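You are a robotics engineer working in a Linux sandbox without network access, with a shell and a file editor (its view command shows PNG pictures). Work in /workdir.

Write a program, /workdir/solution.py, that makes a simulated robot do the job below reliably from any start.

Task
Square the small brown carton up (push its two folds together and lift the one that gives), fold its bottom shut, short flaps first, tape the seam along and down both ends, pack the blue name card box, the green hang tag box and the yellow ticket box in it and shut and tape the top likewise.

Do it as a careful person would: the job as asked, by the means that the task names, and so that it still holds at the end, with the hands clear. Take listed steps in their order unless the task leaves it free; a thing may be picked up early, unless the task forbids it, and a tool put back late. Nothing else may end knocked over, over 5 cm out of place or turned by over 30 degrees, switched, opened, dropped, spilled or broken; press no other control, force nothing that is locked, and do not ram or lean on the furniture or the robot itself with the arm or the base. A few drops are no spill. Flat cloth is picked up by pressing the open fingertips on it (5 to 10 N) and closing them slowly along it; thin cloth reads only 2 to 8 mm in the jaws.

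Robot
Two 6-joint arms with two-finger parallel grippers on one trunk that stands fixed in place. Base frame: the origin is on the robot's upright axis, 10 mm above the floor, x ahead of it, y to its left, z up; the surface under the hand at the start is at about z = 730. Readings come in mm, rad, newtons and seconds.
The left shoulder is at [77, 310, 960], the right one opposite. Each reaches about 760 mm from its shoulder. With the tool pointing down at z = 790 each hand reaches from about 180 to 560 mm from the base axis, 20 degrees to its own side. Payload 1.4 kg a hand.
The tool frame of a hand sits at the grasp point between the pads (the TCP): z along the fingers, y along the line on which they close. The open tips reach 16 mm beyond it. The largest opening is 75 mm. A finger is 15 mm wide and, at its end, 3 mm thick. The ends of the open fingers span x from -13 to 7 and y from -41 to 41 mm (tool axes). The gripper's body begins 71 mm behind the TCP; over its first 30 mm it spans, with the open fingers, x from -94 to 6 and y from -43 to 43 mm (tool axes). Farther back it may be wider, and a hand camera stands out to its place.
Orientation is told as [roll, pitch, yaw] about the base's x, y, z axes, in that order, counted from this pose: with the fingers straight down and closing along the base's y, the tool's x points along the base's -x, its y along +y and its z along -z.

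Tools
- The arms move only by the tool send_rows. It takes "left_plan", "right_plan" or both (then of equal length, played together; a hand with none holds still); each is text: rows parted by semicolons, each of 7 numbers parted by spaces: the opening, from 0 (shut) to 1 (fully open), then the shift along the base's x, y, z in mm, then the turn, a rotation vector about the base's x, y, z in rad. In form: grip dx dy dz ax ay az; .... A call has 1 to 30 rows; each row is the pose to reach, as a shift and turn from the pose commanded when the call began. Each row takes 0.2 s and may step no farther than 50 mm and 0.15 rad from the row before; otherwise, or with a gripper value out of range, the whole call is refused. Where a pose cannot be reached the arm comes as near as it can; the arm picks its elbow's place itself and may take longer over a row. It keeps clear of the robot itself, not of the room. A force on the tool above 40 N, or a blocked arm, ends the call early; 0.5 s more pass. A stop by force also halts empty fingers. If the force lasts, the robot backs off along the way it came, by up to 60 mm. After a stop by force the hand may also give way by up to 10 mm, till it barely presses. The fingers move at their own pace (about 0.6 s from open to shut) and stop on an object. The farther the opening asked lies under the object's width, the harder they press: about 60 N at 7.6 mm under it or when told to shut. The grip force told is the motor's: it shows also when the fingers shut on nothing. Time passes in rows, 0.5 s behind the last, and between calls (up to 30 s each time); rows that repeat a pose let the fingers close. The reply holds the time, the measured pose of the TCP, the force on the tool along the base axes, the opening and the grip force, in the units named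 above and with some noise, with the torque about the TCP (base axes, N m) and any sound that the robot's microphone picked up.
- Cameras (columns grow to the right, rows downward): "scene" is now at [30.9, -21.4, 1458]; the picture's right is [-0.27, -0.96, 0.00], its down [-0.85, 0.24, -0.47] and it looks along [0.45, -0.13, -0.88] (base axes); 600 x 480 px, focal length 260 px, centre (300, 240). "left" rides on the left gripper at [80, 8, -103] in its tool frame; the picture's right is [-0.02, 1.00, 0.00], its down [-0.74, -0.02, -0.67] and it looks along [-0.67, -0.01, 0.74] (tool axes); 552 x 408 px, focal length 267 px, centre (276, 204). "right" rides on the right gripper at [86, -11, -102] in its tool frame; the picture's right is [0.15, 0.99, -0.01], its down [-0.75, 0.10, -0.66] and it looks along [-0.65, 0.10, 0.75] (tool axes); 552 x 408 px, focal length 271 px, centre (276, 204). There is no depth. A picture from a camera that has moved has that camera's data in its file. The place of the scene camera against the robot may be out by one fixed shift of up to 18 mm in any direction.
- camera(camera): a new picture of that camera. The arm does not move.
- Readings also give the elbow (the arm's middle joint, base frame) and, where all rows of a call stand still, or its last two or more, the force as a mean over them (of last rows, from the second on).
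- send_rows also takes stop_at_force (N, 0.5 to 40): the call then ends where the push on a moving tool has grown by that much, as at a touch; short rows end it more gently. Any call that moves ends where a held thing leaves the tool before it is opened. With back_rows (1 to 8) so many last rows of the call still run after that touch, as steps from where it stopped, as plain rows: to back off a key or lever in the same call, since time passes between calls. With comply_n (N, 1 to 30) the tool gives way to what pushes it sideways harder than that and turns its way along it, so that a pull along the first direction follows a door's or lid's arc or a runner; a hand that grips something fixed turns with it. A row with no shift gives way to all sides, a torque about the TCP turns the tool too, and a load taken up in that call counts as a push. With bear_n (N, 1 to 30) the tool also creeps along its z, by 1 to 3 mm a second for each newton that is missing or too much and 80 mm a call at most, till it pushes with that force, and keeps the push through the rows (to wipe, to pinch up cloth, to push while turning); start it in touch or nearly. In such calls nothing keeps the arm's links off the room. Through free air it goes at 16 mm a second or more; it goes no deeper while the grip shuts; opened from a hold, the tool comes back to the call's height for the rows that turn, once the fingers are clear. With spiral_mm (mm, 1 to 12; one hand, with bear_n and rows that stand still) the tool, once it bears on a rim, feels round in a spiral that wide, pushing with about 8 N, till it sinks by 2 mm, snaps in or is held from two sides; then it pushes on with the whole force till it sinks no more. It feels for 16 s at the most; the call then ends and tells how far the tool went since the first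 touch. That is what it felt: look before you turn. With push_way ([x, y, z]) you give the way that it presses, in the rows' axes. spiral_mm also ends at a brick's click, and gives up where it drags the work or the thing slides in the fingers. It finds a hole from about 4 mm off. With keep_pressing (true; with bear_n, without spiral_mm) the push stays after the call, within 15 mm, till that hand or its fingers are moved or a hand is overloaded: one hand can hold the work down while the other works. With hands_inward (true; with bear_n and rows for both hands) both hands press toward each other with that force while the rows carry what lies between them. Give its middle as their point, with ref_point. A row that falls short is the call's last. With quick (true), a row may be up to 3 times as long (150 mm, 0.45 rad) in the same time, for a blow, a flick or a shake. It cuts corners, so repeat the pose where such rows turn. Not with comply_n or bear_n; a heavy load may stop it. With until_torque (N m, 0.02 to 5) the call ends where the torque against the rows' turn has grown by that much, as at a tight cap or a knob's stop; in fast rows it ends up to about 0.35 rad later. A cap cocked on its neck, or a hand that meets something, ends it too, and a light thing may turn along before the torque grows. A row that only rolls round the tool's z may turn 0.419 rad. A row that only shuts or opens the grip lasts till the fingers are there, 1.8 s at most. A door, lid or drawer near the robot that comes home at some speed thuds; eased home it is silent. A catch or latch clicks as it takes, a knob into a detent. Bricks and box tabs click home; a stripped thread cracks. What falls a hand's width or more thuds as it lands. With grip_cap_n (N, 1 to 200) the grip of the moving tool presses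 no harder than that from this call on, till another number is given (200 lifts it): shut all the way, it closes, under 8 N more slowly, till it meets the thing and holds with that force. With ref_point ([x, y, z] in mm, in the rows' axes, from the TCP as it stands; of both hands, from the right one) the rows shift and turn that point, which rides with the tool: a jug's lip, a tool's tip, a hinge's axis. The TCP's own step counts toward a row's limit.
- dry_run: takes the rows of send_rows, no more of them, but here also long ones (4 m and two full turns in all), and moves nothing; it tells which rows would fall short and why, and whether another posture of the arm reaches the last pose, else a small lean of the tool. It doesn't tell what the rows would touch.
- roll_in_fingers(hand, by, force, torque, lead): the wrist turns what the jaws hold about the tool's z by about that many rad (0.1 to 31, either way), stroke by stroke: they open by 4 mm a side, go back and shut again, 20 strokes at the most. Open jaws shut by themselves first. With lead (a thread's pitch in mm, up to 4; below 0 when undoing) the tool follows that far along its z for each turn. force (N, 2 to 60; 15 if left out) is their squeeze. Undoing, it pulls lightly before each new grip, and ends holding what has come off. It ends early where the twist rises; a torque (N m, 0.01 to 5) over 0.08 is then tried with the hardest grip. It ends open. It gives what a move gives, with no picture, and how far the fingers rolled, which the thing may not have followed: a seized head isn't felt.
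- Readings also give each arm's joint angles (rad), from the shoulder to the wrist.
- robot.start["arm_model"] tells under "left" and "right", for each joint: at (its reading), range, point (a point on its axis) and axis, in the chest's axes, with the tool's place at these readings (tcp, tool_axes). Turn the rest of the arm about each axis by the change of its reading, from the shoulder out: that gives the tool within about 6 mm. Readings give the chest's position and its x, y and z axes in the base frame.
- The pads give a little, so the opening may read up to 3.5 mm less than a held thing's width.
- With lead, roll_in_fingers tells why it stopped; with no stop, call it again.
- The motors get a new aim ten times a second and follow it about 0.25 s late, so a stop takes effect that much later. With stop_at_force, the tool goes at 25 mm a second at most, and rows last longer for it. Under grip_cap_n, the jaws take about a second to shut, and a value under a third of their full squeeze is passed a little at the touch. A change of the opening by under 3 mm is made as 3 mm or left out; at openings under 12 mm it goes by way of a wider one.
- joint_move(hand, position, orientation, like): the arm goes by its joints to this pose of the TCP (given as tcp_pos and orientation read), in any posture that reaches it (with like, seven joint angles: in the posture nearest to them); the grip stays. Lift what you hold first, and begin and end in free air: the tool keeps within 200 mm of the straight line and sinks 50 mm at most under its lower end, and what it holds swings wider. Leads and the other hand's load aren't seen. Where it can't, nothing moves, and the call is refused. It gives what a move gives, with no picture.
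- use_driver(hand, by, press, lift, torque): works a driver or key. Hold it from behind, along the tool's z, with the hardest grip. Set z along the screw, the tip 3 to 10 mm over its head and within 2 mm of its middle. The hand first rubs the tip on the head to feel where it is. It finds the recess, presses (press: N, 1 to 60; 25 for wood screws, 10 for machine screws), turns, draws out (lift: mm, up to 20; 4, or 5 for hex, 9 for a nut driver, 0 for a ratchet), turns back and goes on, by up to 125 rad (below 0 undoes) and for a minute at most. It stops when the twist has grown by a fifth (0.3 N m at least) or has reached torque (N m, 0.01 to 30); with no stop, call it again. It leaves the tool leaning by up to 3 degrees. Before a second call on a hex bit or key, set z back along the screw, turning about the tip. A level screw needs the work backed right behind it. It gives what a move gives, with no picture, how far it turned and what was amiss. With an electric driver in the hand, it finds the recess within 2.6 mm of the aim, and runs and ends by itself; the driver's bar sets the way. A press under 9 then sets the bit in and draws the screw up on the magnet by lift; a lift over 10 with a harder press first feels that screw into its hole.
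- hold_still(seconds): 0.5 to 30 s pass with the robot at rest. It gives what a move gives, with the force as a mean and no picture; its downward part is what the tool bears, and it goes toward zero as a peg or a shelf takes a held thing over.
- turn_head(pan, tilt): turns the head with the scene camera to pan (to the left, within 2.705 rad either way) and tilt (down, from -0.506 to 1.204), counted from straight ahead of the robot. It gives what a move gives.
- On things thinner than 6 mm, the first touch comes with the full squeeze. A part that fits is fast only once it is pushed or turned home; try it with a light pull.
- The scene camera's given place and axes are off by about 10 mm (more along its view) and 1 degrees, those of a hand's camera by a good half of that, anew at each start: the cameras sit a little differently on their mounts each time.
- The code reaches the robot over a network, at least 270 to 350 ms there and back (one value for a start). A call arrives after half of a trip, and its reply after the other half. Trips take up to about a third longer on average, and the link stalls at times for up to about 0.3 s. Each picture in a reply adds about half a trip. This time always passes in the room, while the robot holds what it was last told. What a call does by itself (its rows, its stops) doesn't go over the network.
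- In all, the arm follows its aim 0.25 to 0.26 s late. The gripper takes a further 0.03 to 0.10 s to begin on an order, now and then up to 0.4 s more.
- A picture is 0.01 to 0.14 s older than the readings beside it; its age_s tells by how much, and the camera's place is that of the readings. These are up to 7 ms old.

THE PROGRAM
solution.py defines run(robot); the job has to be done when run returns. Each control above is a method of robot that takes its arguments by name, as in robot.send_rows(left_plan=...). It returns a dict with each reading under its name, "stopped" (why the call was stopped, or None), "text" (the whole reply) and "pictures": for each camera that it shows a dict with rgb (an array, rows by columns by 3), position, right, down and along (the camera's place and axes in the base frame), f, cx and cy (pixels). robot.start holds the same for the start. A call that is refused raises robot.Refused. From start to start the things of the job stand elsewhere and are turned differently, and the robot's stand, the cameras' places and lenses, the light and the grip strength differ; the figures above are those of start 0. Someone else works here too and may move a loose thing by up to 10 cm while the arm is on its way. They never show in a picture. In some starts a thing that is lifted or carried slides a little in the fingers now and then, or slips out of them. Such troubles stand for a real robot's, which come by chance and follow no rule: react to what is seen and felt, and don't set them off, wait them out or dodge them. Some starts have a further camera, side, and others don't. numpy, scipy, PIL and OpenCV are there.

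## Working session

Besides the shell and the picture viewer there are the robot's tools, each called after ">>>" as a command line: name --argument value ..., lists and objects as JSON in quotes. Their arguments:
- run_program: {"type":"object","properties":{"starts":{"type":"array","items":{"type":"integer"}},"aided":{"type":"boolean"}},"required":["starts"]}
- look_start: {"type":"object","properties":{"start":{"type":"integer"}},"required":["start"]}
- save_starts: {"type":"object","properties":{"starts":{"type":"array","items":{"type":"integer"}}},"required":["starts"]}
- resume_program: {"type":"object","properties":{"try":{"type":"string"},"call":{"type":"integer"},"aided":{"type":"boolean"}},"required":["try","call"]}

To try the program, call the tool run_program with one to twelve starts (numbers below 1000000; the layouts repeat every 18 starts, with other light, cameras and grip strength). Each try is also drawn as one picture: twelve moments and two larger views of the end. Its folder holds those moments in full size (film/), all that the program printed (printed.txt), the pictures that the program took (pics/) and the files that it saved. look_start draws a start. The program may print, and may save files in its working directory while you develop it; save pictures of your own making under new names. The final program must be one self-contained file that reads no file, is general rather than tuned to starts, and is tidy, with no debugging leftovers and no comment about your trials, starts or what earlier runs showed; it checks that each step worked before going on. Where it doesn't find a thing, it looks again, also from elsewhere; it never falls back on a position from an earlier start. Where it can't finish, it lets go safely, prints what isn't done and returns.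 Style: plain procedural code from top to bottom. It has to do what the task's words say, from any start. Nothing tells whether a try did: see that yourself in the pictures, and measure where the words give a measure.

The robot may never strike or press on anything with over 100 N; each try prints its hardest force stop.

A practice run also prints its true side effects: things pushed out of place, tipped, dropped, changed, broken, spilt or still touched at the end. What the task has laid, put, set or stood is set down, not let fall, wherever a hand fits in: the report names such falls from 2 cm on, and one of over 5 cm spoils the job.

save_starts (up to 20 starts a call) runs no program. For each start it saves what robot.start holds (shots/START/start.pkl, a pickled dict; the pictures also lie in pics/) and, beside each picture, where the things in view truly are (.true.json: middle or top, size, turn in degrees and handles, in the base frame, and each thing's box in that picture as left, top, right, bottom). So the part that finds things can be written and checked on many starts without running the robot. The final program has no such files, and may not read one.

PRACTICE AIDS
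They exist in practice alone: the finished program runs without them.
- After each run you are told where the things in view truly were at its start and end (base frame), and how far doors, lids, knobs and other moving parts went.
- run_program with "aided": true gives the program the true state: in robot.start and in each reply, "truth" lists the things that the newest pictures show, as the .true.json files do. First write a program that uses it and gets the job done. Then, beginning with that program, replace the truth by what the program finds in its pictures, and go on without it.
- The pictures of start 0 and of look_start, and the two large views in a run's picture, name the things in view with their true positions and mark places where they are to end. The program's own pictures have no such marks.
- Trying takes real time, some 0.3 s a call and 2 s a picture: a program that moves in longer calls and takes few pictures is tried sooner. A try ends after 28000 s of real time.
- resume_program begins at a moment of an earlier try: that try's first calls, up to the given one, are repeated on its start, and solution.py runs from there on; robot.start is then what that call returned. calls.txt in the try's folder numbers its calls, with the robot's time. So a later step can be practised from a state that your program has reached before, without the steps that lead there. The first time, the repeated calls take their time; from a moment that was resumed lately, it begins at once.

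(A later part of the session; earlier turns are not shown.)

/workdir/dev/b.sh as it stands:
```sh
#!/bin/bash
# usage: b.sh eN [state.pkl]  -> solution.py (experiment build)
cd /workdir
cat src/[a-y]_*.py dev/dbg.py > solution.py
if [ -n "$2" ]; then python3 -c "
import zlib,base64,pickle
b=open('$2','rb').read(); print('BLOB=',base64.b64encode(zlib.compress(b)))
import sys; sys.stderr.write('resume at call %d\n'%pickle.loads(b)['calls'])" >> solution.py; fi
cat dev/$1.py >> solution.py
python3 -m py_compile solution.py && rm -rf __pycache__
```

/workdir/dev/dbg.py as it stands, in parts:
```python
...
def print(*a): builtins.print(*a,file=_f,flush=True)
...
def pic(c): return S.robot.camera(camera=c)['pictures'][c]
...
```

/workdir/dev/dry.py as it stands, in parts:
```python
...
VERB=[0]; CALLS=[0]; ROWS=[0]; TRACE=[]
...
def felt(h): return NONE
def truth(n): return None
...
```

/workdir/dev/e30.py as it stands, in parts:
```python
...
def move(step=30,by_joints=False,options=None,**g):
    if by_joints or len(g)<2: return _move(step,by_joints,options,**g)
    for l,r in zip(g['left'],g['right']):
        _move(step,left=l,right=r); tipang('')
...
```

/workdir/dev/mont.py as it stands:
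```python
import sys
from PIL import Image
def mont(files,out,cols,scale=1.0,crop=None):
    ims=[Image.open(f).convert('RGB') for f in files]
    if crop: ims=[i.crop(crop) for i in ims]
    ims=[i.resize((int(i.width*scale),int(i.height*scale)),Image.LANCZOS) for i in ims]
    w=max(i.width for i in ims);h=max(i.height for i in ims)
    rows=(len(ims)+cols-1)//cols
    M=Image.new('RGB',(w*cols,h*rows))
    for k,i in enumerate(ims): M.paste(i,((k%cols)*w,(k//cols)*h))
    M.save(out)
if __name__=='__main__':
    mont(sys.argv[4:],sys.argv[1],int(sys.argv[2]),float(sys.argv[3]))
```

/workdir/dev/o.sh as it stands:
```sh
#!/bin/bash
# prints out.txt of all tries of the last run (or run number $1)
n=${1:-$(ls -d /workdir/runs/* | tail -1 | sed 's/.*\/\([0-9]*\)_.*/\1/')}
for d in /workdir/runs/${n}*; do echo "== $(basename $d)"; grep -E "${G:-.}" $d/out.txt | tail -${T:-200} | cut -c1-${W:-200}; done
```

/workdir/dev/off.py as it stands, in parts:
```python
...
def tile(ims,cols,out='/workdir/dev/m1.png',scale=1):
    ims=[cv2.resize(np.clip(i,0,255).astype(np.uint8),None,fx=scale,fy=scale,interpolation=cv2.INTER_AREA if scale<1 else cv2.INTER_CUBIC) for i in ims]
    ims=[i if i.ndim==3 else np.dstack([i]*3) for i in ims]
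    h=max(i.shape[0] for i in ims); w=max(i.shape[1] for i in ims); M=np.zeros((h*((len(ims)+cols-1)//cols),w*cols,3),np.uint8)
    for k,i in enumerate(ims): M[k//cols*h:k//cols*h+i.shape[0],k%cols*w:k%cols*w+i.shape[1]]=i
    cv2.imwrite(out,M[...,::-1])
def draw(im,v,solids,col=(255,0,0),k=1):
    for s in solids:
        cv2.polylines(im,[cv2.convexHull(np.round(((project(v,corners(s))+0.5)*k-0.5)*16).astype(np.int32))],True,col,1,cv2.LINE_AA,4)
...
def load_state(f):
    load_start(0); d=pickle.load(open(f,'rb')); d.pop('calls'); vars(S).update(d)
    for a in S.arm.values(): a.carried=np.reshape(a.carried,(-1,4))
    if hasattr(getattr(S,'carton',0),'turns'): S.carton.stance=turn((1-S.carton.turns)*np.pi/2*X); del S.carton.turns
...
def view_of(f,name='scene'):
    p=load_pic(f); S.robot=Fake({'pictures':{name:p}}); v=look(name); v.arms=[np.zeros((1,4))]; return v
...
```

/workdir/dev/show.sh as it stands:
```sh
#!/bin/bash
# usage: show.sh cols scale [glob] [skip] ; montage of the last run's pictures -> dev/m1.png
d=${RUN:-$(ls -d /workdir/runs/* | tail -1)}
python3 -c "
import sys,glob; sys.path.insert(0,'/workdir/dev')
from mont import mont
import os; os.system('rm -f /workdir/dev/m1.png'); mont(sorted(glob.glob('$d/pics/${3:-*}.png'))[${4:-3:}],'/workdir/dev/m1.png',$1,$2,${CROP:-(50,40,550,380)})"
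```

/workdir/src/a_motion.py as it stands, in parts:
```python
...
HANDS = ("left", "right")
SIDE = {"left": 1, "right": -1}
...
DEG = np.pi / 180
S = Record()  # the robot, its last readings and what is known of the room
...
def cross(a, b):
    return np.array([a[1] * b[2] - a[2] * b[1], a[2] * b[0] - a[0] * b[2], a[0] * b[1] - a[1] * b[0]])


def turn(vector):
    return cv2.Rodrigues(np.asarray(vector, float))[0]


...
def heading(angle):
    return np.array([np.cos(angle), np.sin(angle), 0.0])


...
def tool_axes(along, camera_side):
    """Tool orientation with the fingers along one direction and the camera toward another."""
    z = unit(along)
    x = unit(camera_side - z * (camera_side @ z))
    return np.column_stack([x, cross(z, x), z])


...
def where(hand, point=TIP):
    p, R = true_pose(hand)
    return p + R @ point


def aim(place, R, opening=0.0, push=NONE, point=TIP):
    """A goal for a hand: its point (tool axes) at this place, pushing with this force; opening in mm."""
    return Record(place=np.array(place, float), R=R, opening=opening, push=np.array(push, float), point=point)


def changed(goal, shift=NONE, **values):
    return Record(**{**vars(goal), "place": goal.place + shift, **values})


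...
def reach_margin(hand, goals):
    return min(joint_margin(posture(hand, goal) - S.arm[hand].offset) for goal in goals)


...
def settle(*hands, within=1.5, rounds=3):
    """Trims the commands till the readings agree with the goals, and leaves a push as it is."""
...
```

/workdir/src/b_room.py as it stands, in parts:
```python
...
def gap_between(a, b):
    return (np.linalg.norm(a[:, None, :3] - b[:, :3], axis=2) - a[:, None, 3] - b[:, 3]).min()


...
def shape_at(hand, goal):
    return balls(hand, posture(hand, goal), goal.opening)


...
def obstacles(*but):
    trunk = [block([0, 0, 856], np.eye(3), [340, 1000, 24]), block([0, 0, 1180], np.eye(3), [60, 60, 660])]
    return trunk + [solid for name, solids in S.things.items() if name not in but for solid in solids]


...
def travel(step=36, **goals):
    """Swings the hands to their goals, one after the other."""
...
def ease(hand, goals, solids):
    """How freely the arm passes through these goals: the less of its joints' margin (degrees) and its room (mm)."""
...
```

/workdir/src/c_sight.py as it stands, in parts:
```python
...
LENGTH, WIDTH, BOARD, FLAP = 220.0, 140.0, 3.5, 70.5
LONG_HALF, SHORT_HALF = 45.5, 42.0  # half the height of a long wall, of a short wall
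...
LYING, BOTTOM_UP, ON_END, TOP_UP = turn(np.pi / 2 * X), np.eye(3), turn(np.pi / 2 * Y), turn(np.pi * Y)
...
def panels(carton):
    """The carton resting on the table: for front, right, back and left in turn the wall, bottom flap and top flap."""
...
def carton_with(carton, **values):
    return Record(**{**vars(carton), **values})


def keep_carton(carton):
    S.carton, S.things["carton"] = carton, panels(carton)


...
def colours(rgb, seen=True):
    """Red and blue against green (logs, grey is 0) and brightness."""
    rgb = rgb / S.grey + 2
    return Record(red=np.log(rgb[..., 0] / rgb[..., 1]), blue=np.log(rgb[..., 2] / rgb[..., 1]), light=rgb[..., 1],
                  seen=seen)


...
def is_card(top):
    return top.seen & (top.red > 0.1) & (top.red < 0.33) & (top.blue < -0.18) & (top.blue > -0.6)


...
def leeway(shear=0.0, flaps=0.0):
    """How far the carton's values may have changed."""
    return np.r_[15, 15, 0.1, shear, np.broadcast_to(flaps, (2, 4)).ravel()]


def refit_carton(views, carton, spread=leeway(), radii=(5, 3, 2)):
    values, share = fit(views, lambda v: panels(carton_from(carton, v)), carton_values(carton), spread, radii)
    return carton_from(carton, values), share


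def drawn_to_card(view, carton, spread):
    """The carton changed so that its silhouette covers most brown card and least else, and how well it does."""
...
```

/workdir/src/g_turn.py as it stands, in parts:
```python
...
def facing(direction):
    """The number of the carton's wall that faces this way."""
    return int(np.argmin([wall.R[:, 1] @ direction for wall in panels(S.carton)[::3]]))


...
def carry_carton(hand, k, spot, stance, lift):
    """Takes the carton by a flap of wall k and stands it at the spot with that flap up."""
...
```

```bash
cd /workdir && cat > dev/e31.py <<'E'
def main(robot):
    VERB[0]=0
    top=S.carton.place+(S.table+160)*Z; u=heading(S.carton.yaw); v=cross(Z,u)
    L=aim(top+50*v,tool_axes(-0.35*v-Z,-u),40)
    travel(left=changed(L,40*Z)); move(6,left=[L,changed(L,push=-12*Z)])
    p=top-52*v
    for ax,a in [('y',a) for a in (-35,-24,-18,-12,0,12,18,24,35)]+[('x',a) for a in (12,18,24,35)]:
        # tool always leans with its body to the right; a>0: camera side nearer to the card
        z=np.sin(abs(a)*DEG)*v-np.cos(a*DEG)*Z
        R=tool_axes(z,-u if ax=='x' else -v if a>=0 else v)
        g=aim(p-25*u,R)
        m=reach_margin('right',[g])/DEG; gap=gap_between(shape_at('right',g),shape_at('left',L))
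        if m<3 or gap<15: print(ax,a,'skip',m,gap); continue
        travel(right=changed(g,25*Z)); move(8,right=[g,changed(g,push=-9*Z)]); p0=where('right')
        move(8,right=changed(g,35*u,push=-9*Z)); f1=felt('right'); p1=where('right')
        move(8,right=changed(g,-15*u,push=-9*Z)); f2=felt('right'); p2=where('right')
        print(ax,a,'F',f1.round(1),f2.round(1),'mu %.2f'%((f1-f2)@u/-(f1+f2)[2]),'slid %.0f %.0f'%((p1-p0)@u,(p2-p1)@u))
        move(10,right=[changed(g,place=p2),changed(g,25*Z)])
E
python3 dev/dry.py e31 runs/057_start22/state_put.pkl | grep -v '!' ; dev/b.sh e31 runs/057_start22/state_put.pkl
```

```text
y -35 skip -10.566230979015678 81.39812239471321
y -24 skip -11.13182136141314 64.87743442443788
y -18 skip -12.012016339619143 53.65134528381776
y -12 skip -13.223473060680922 41.98022034219825
y 0 skip -6.9392600730301925 -7.756522012262174
y 12 skip 13.854546501662849 12.340373080759719
y 18 F [0. 0. 0.] [0. 0. 0.] mu nan slid 35 -50
y 24 F [0. 0. 0.] [0. 0. 0.] mu nan slid 35 -50
y 35 F [0. 0. 0.] [0. 0. 0.] mu nan slid 35 -50
x 12 F [0. 0. 0.] [0. 0. 0.] mu nan slid 35 -50
x 18 F [0. 0. 0.] [0. 0. 0.] mu nan slid 35 -50
x 24 F [0. 0. 0.] [0. 0. 0.] mu nan slid 35 -50
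x 35 F [0. 0. 0.] [0. 0. 0.] mu nan slid 35 -50
calls 37 rows 322e31:17: RuntimeWarning: invalid value encountered in scalar divide
resume at call 277
```

```bash
cd /workdir && python3 - <<'E'
s=open('dev/e31.py').read()
s=s.replace("L=aim(top+50*v,tool_axes(-0.35*v-Z,-u),40)","L=aim(top+45*v+60*u,tool_axes(-1.1*v-Z,v),40)").replace("p=top-52*v","p=top-50*v-55*u")
a=s.index("        z=np.sin"); b=s.index("        if m<3")
s=s[:a]+'''        C=[]
        for az in range(0,360,15):
            R=tool_axes(-Z,heading(az*DEG))@turn(a*DEG*(X if ax=='x' else -Y)); g=aim(p-25*u,R)
            C.append((reach_margin('right',[g,changed(g,35*u)])/DEG,gap_between(shape_at('right',changed(g,35*u)),shape_at('left',L)),g))
        m,gap,g=max(C,key=lambda c:min(c[0],c[1]/3)); print('camz %.2f'%g.R[2,0],end=' ') if 0 else 0
'''+s[b:]
s=s.replace("print(ax,a,'F'","print(ax,a,'xz %.2f'%g.R[2,0],'F'")
open('dev/e31.py','w').write(s)
E
python3 dev/dry.py e31 runs/057_start22/state_put.pkl 2>&1| grep -v 'carton' | cut -c1-100 | head -40; dev/b.sh e31 runs/057_start22/state_put.pkl
```

```text
e31:18: RuntimeWarning: invalid value encountered in scalar divide
y -35 xz 0.57 F [0. 0. 0.] [0. 0. 0.] mu nan slid 35 -50
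y -24 xz 0.41 F [0. 0. 0.] [0. 0. 0.] mu nan slid 35 -50
y -18 xz 0.31 F [0. 0. 0.] [0. 0. 0.] mu nan slid 35 -50
y -12 xz 0.21 F [0. 0. 0.] [0. 0. 0.] mu nan slid 35 -50
y 0 xz 0.00 F [0. 0. 0.] [0. 0. 0.] mu nan slid 35 -50
y 12 xz -0.21 F [0. 0. 0.] [0. 0. 0.] mu nan slid 35 -50
y 18 xz -0.31 F [0. 0. 0.] [0. 0. 0.] mu nan slid 35 -50
y 24 xz -0.41 F [0. 0. 0.] [0. 0. 0.] mu nan slid 35 -50
y 35 xz -0.57 F [0. 0. 0.] [0. 0. 0.] mu nan slid 35 -50
x 12 xz 0.00 F [0. 0. 0.] [0. 0. 0.] mu nan slid 35 -50
x 18 xz 0.00 F [0. 0. 0.] [0. 0. 0.] mu nan slid 35 -50
x 24 xz 0.00 F [0. 0. 0.] [0. 0. 0.] mu nan slid 35 -50
x 35 xz 0.00 F [0. 0. 0.] [0. 0. 0.] mu nan slid 35 -50
calls 69 rows 592resume at call 277
```

>>> resume_program --try "057_start22" --call 277 --aided true

```text
start 22: the program ran to its end; ended at 837 s after 69 calls; force stops 0; side effects: small carton back bottom is still touched; picture: runs/060_start22/film.png
truly, at the start (base frame, mm): small brown carton middle [332.0, -135.0, 739.0], turned -93.0 degrees; blue name card box middle [216.0, 116.0, 753.0], turned -56.0 degrees; small brown carton inside top [293.0, -133.0, 810.0], turned -93.0 degrees; green hang tag box middle [467.0, 127.0, 753.0], turned -155.0 degrees; yellow ticket box middle [349.0, 198.0, 753.0], turned 151.0 degrees; small brown carton left bottom flap middle [257.0, -91.0, 745.0], turned to 0.0 degrees (shut 90.0, open 0.0); small brown carton front bottom flap middle [251.0, -131.0, 739.0], turned to 0.0 degrees (shut 90.0, open 0.0); small brown carton left wall middle [334.0, -95.0, 745.0], turned to 2.0 degrees (shut 90.0, open 0.0); small brown carton left top flap middle [412.0, -100.0, 745.0], turned to 0.0 degrees (shut 90.0, open 0.0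); small brown carton front top flap middle [413.0, -140.0, 739.0], turned to 0.0 degrees (shut 90.0, open 0.0); small brown carton back bottom flap middle [243.0, -270.0, 747.0], turned to 0.0 degrees (shut 90.0, open 0.0); small brown carton back wall middle [324.0, -275.0, 747.0], turned to 178.0 degrees (shut 90.0, open 0.0); small brown carton back top flap middle [405.0, -280.0, 747.0], turned to 0.0 degrees (shut 90.0, open 0.0)
truly, at the end (base frame, mm): small brown carton middle [453.0, -27.0, 853.0], turned -1.0 degrees; blue name card box middle [216.0, 116.0, 753.0], turned -56.0 degrees; small brown carton inside top [455.0, 45.0, 893.0], turned -1.0 degrees; green hang tag box middle [502.0, 238.0, 753.0], turned 173.0 degrees; yellow ticket box middle [358.0, 264.0, 753.0], turned 174.0 degrees; small brown carton back bottom flap middle [462.0, 81.0, 899.0], turned to 90.3 degrees (shut 90.0, open 0.0); small brown carton back wall middle [462.0, 117.0, 853.0], turned to 92.7 degrees (shut 90.0, open 0.0); small brown carton left bottom flap middle [382.0, 45.0, 895.0], turned to 90.0 degrees (shut 90.0, open 0.0); small brown carton front bottom flap middle [454.0, 9.0, 899.0], turned to 90.3 degrees (shut 90.0, open 0.0); small brown carton left wall middle [346.0, 48.0, 853.0], turned to 87.3 degrees (shut 90.0, open 0.0); small brown carton left top flap middle [346.0, 48.0, 776.0], turned to 0.0 degrees (shut 90.0, open 0.0); small brown carton front top flap middle [453.0, -26.0, 772.0], turned to 0.9 degrees (shut 90.0, open 0.0); leaflet middle [698.0, -227.0, 870.0], turned -92.0 degrees
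truly, parts that move: small brown carton left bottom flap turns from 90 (shut) to 0 (open) degrees: 0 at the start, 0 to 90 on the way, 90 at the end; small brown carton front bottom flap turns from 90 (shut) to 0 (open) degrees: 0 at the start, 0 to 90.4 on the way, 90.3 at the end; small brown carton left wall turns from 90 (shut) to 0 (open) degrees: 2 at the start, 2 to 87.3 on the way, 87.3 at the end; small brown carton left top flap turns from 90 (shut) to 0 (open) degrees: 0 at the start, 0 to 0 on the way, 0 at the end; small brown carton front top flap turns from 90 (shut) to 0 (open) degrees: 0 at the start, -3.8 to 1.4 on the way, 0.9 at the end; small brown carton back bottom flap turns from 90 (shut) to 0 (open) degrees: 0 at the start, 0 to 90.3 on the way, 90.3 at the end; small brown carton back wall turns from 90 (shut) to 0 (open) degrees: 178 at the start, 92.7 to 178 on the way, 92.7 at the end; small brown carton back top flap turns from 90 (shut) to 0 (open) degrees: 0 at the start, 0 to 0 on the way, 0 at the end
```

```bash
cd /workdir && dev/o.sh
```

```text
== 060_start22
y -35 xz 0.57 F [  7.9  -2.3 -15.1] [-6.9  1.3 -6.6] mu 0.70 slid 18 -16
y -24 xz 0.41 F [  7.9  -2.8 -17.5] [-6.9  1.7 -4.9] mu 0.68 slid 12 -4
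y -18 xz 0.31 F [  8.1  -4.1 -19.9] [-3.1  0.8 -6.4] mu 0.45 slid 3 -5
y -12 xz 0.21 F [  6.6  -3.5 -18.1] [-2.9  0.6 -5.6] mu 0.41 slid 2 -5
y 0 xz 0.00 F [  4.3  -2.5 -15.8] [-2.   0.5 -7.2] mu 0.29 slid 2 -5
y 12 xz -0.21 F [ 4.  -1.9 -7.9] [ -1.3   0.3 -11.2] mu 0.29 slid 1 -4
y 18 xz -0.31 F [  3.8  -1.8 -11.6] [-1.6  0.3 -9.4] mu 0.26 slid 2 -4
y 24 xz -0.41 F [ 4.  -1.8 -9. ] [ -1.6   0.6 -11.8] mu 0.28 slid 2 -5
y 35 xz -0.57 F [  5.   -1.  -11.8] [-1.9 -0.3 -7.5] mu 0.36 slid 1 -4
x 12 xz 0.00 F [  5.1  -1.4 -18.3] [-3.1  0.2 -5.3] mu 0.36 slid 4 -4
x 18 xz 0.00 F [  6.6  -0.4 -19.6] [-3.  -0.  -6.1] mu 0.37 slid 2 -4
x 24 xz 0.00 F [  8.5  -0.4 -21.6] [-4.3  0.2 -4.4] mu 0.49 slid 2 -4
x 35 xz 0.00 F [  9.1   1.2 -20.1] [-1.1  0.  -1.3] mu 0.47 slid 19 -51
```

```bash
cd /workdir; tail -42 runs/059_start22/calls.txt | cut -c1-60 | head -24 | paste - - ; echo; tail -32 runs/058_start22/calls.txt | cut -c1-60 | head -24 | paste - -; RUN=runs/059_start22 CROP="(130,100,420,330)" dev/show.sh 4 1.5 '*scene' 7:11
```

```text
282 675.7 s send_rows	283 676.0 s camera
284 677.2 s send_rows	285 678.3 s send_rows
286 679.3 s send_rows	287 682.6 s send_rows
288 682.9 s camera	289 684.6 s send_rows
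290 685.0 s camera	291 686.4 s send_rows
292 686.7 s camera	293 690.2 s send_rows
294 690.5 s camera	295 693.3 s send_rows
296 693.6 s camera	297 696.8 s send_rows
298 697.1 s camera	299 700.6 s send_rows
300 700.9 s camera	301 703.9 s send_rows
302 704.2 s camera	303 707.4 s send_rows
304 707.7 s camera	305 709.7 s send_rows

282 675.7 s send_rows	283 676.0 s camera
284 677.2 s send_rows	285 678.4 s send_rows
286 679.4 s send_rows	287 682.6 s send_rows
288 682.9 s camera	289 684.5 s send_rows
290 684.8 s camera	291 686.1 s send_rows
292 686.4 s camera	293 689.9 s send_rows
294 690.2 s camera	295 693.0 s send_rows
296 693.2 s camera	297 696.4 s send_rows
298 696.7 s camera	299 700.1 s send_rows
300 700.5 s camera	301 703.4 s send_rows
302 703.8 s camera	303 707.0 s send_rows
304 707.3 s camera	305 709.2 s send_rows
```

View /workdir/dev/m1.png

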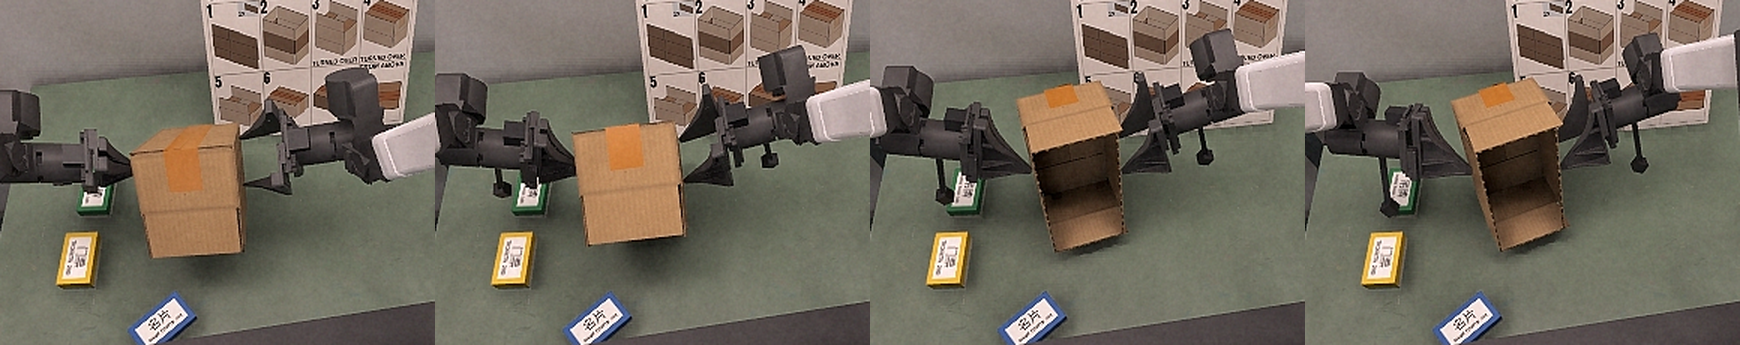

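```bash
cd /workdir && cat > dev/e30.py <<'E'
def tipang(tag):
    pic('scene'); t=truth('small brown carton'); a=np.array(t['centre']); b=truth('small brown carton front top flap')
    d=a-b['centre'] if b else Z
    print(CALLS[0],S.now['time_s'],a,'ang %.0f t%.0f'%(np.arctan2(d[0],d[2])/DEG,t['tilt']),*['%s %s %s'%(h[0],where(h).round(),felt(h).round(1)) for h in HANDS],S.now['right_width'])
def main(robot):
    VERB[0]=0; carton=S.carton; first=25
    end = carton_with(carton, place=carton.place * [1, 0, 0], yaw=0.0, stance=ON_END)
    def holding(hand, first, part, up, gap, force):
        ahead, angle = heading((1 - part) * carton.yaw), (first + 90 * part) * DEG
        pivot = carton.place + part * (end.place - carton.place) + (S.table + FLAP + LONG_HALF + up) * Z
        inward, toe = SIDE[hand] * cross(ahead, Z), np.cos(angle) * ahead - np.sin(angle) * Z
        return aim(pivot - (WIDTH / 2 + BOARD + gap) * inward, tool_axes(inward + 0.33 * toe, toe), 50 * (hand == "right"), force * (inward + 0.06 * Z))
    def go(step, *stages):
        move(step, **{hand: [holding(hand, first, *stage) for stage in stages] for hand in HANDS}); tipang('')
    travel(**{hand: holding(hand, first, 0, 20, 30, 0) for hand in HANDS})
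    go(10, (0, 0, 14, 0))
    settle(*HANDS, within=3)
    go(4, (0, 0, 0, 0), (0, 0, 0, 9))
    go(10, (0, 15, 0, 9), (0.15, 35, 0, 9), (0.3, 55, 0, 9))
    for p in np.arange(0.4,1.01,0.06): go(10,(p,55,0,9))
E
dev/b.sh e30 runs/057_start22/state_put.pkl
```

```text
resume at call 277
```

>>> resume_program --try "057_start22" --call 277 --aided true

```text
start 22: the program ran to its end; ended at 715 s after 35 calls; force stops 0; side effects: small carton is still touched; small carton back is still touched; picture: runs/061_start22/film.png
truly, at the start (base frame, mm): small brown carton middle [332.0, -135.0, 739.0], turned -93.0 degrees; blue name card box middle [216.0, 116.0, 753.0], turned -56.0 degrees; small brown carton inside top [293.0, -133.0, 810.0], turned -93.0 degrees; green hang tag box middle [467.0, 127.0, 753.0], turned -155.0 degrees; yellow ticket box middle [349.0, 198.0, 753.0], turned 151.0 degrees; small brown carton left bottom flap middle [257.0, -91.0, 745.0], turned to 0.0 degrees (shut 90.0, open 0.0); small brown carton front bottom flap middle [251.0, -131.0, 739.0], turned to 0.0 degrees (shut 90.0, open 0.0); small brown carton left wall middle [334.0, -95.0, 745.0], turned to 2.0 degrees (shut 90.0, open 0.0); small brown carton left top flap middle [412.0, -100.0, 745.0], turned to 0.0 degrees (shut 90.0, open 0.0); small brown carton front top flap middle [413.0, -140.0, 739.0], turned to 0.0 degrees (shut 90.0, open 0.0); small brown carton back bottom flap middle [243.0, -270.0, 747.0], turned to 0.0 degrees (shut 90.0, open 0.0); small brown carton back wall middle [324.0, -275.0, 747.0], turned to 178.0 degrees (shut 90.0, open 0.0); small brown carton back top flap middle [405.0, -280.0, 747.0], turned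 to 0.0 degrees (shut 90.0, open 0.0)
truly, at the end (base frame, mm): small brown carton middle [447.0, -65.0, 853.0], turned 151.0 degrees; blue name card box middle [216.0, 116.0, 753.0], turned -56.0 degrees; green hang tag box middle [502.0, 238.0, 753.0], turned 173.0 degrees; yellow ticket box middle [358.0, 264.0, 753.0], turned 174.0 degrees; small brown carton back wall middle [447.0, 79.0, 854.0], turned to 92.8 degrees (shut 90.0, open 0.0); small brown carton front top flap middle [366.0, -64.0, 861.0], turned to 1.3 degrees (shut 90.0, open 0.0); small brown carton back top flap middle [366.0, 79.0, 861.0], turned to -0.3 degrees (shut 90.0, open 0.0); small brown carton left wall middle [456.0, 2.0, 965.0], turned to 87.3 degrees (shut 90.0, open 0.0); small brown carton front bottom flap middle [492.0, -29.0, 851.0], turned to 90.3 degrees (shut 90.0, open 0.0); small brown carton left top flap middle [379.0, 2.0, 972.0], turned to 0.0 degrees (shut 90.0, open 0.0); small brown carton right bottom flap middle [481.0, 13.0, 774.0], turned to 90.0 degrees (shut 90.0, open 0.0); small brown carton right wall middle [437.0, 13.0, 742.0], turned to 87.3 degrees (shut 90.0, open 0.0); small brown carton right top flap middle [360.0, 13.0, 750.0], turned to 1.1 degrees (shut 90.0, open 0.0); leaflet middle [698.0, -227.0, 870.0], turned -92.0 degrees
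truly, parts that move: small brown carton left bottom flap turns from 90 (shut) to 0 (open) degrees: 0 at the start, 0 to 90 on the way, 90 at the end; small brown carton front bottom flap turns from 90 (shut) to 0 (open) degrees: 0 at the start, 0 to 90.4 on the way, 90.3 at the end; small brown carton left wall turns from 90 (shut) to 0 (open) degrees: 2 at the start, 2 to 87.3 on the way, 87.3 at the end; small brown carton left top flap turns from 90 (shut) to 0 (open) degrees: 0 at the start, 0 to 0 on the way, 0 at the end; small brown carton front top flap turns from 90 (shut) to 0 (open) degrees: 0 at the start, 0 to 1.4 on the way, 1.3 at the end; small brown carton back bottom flap turns from 90 (shut) to 0 (open) degrees: 0 at the start, 0 to 90.3 on the way, 90.3 at the end; small brown carton back wall turns from 90 (shut) to 0 (open) degrees: 178 at the start, 92.7 to 178 on the way, 92.8 at the end; small brown carton back top flap turns from 90 (shut) to 0 (open) degrees: 0 at the start, -0.3 to 0 on the way, -0.3 at the end
```

```bash
cd /workdir && dev/o.sh
```

```text
== 061_start22
283 675.7 [412. -25. 853.] ang 0 t90 l [437. 131. 855.] [ 0.4 -0.9 -0.8] r [414. -45. 842.] [1.4 1.2 1.6] 49.8
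288 683.3 [414. -28. 854.] ang 0 t90 l [433. 114. 857.] [-1.4 -8.7 -0.4] r [416. -29. 850.] [2.9 9.6 1.3] 49.9
290 689.4 [417. -36. 916.] ang 24 t92 l [439. 106. 913.] [ -2.2 -10.   -1.1] r [419. -38. 917.] [-0.1  5.8  1.5] 49.9
292 691.9 [419. -41. 914.] ang 33 t90 l [436. 102. 914.] [ -0.4 -11.4  -1. ] r [421. -44. 916.] [-0.   6.2  1.7] 49.9
294 693.8 [420. -43. 914.] ang 38 t90 l [437. 100. 913.] [ -1.2 -11.   -1.3] r [423. -46. 917.] [0.  6.3 1.7] 49.9
296 695.9 [425. -48. 916.] ang 43 t95 l [434.  96. 911.] [ -1.  -10.3  -0.3] r [427. -50. 919.] [-0.4  6.9  1.2] 49.9
298 698.0 [427. -51. 915.] ang 48 t96 l [433.  94. 910.] [ -1.  -10.3  -0.1] r [429. -53. 919.] [-0.1  7.6  0.5] 49.9
300 700.2 [428. -53. 915.] ang 54 t96 l [432.  92. 909.] [ -1.8 -10.1   0.4] r [430. -55. 919.] [-0.3  7.3  0.4] 49.9
302 702.4 [428. -56. 911.] ang 59 t93 l [432.  88. 913.] [ -1.3 -10.5   0.5] r [431. -60. 915.] [-0.1  8.1  0.9] 49.9
304 704.8 [443. -56. 850.] ang 90 t87 l [432.  84. 917.] [ -1.1 -10.9  -0.4] r [432. -63. 914.] [0.1 8.3 1.3] 49.8
306 706.9 [442. -59. 850.] ang 91 t87 l [432.  82. 917.] [ -0.4 -11.5  -0.6] r [432. -65. 914.] [-0.3  8.   1.1] 49.8
308 709.4 [444. -61. 852.] ang 94 t87 l [434.  80. 920.] [ -1.3 -11.5  -1.2] r [435. -67. 917.] [-0.5  8.   0.9] 49.9
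310 711.8 [446. -62. 853.] ang 94 t87 l [434.  77. 921.] [ -2.  -11.3  -1.3] r [434. -68. 918.] [-0.   7.9  0.7] 49.9
312 714.1 [447. -65. 853.] ang 96 t87 l [435.  75. 921.] [ -2.8 -10.9  -1.5] r [432. -70. 917.] [-0.3  7.6  0.4] 50.0
```

```bash
cd /workdir; cat > dev/t10.py <<'E'
exec(open('dev/off.py').read())
ims=[]
for run in ('057','059'):
    load_state('runs/057_start22/state_put.pkl'); c0=S.carton
    load_state('runs/%s_start22/state_crash.pkl'%run); view=S.SEEN['scene']
    end = carton_with(c0, place=c0.place * [1, 0, 0], yaw=0.0, stance=ON_END); spread=leeway()
    for n,g in (('end',end),('bottom',c0),('top',carton_with(end,stance=TOP_UP))):
        R=[]
        for ch in (0,-25,25):
            c,cov=drawn_to_card(view,carton_with(g,yaw=g.yaw+ch*DEG),spread); c,sh=refit_carton([view],c,spread); R.append(((2+sh)*cov,c,sh,cov))
        _,c,sh,cov=max(R,key=lambda r:r[0]); print(run,n,c.place.round(),round(c.yaw/DEG),'%.2f'%sh,cov)
        im=cv2.resize(view.rgb.astype(np.uint8),None,fx=2,fy=2); draw(im,view,panels(c),k=2); ims.append(im[280:600,380:680])
tile(ims,6)
E
python3 dev/t10.py
```

```text
057 end [432. -12.   0.] -4 0.38 4423.0
057 bottom [434.  -1.   0.] -1 0.55 4787.0
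057 top [436.  -3.   0.] 0 0.54 4903.0
059 end [504.  -2.   0.] 5 0.41 3729.0
059 bottom [512.   4.   0.] 5 0.31 3883.0
059 top [508.  -7.   0.] -1 0.37 3946.0
```

View /workdir/dev/m1.png

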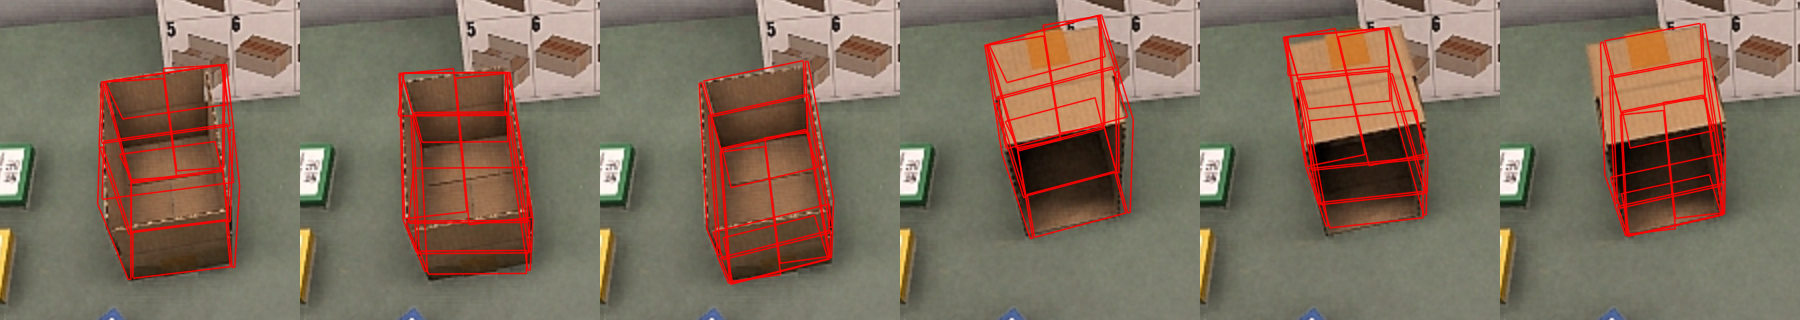

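```bash
cd /workdir && cat > dev/t11.py <<'E'
exec(open('dev/off.py').read())
load_state('runs/057_start22/state_put.pkl'); print(S.grey)
ims=[]
for f in ('057_start22/pics/323','059_start22/pics/'+sorted(glob.glob('runs/059_start22/pics/*scene.png'))[-1][-13:-10],'057_start22/pics/344'):
    v=view_of('runs/%s_scene.png'%f); c=colours(cv2.GaussianBlur(v.rgb,(0,0),0.8)); k=(slice(140,300),slice(195,335))
    ims+=[v.rgb[k],c.red[k]*500,-c.blue[k]*250,is_card(c)[k]*255]
    if '323' in f:
        for n,(x,y) in dict(tape=(252,220),card=(234,220),tail=(252,261),wall=(236,266)).items(): print(n,v.rgb[y,x],c.red[y,x],c.blue[y,x])
tile(ims,12,scale=1)
c0=S.carton; S.folding=Record(place=np.array([415,10,0.]),yaw=-np.pi/2)
class Stop(Exception): pass
def easiest(h,plans,*t):
    print([round(ease(h,p,obstacles(*t))) for p in plans]); raise Stop
for x in (410,430,450,480,520):
    keep_carton(carton_with(c0,place=np.array([x,0,0.]),yaw=0.,stance=ON_END)); print(x,end=' ')
    try: carry_carton('left',facing(Z),S.folding,TOP_UP,25)
    except Stop: pass
E
python3 dev/t11.py
```

```text
[1.12 1.   1.  ]
tape [212. 129.  53.] 0.380192 -0.87415344
card [192. 140.  97.] 0.18722355 -0.3567654
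tail [105.  65.  37.] 0.3409249 -0.545206
wall [91. 67. 47.] 0.17791966 -0.35284775
410 [16, 8, 25, 3]
430 [17, 10, 25, 5]
450 [18, 11, 26, 7]
480 [20, 15, 28, 12]
520 [25, 20, 31, 18]
```

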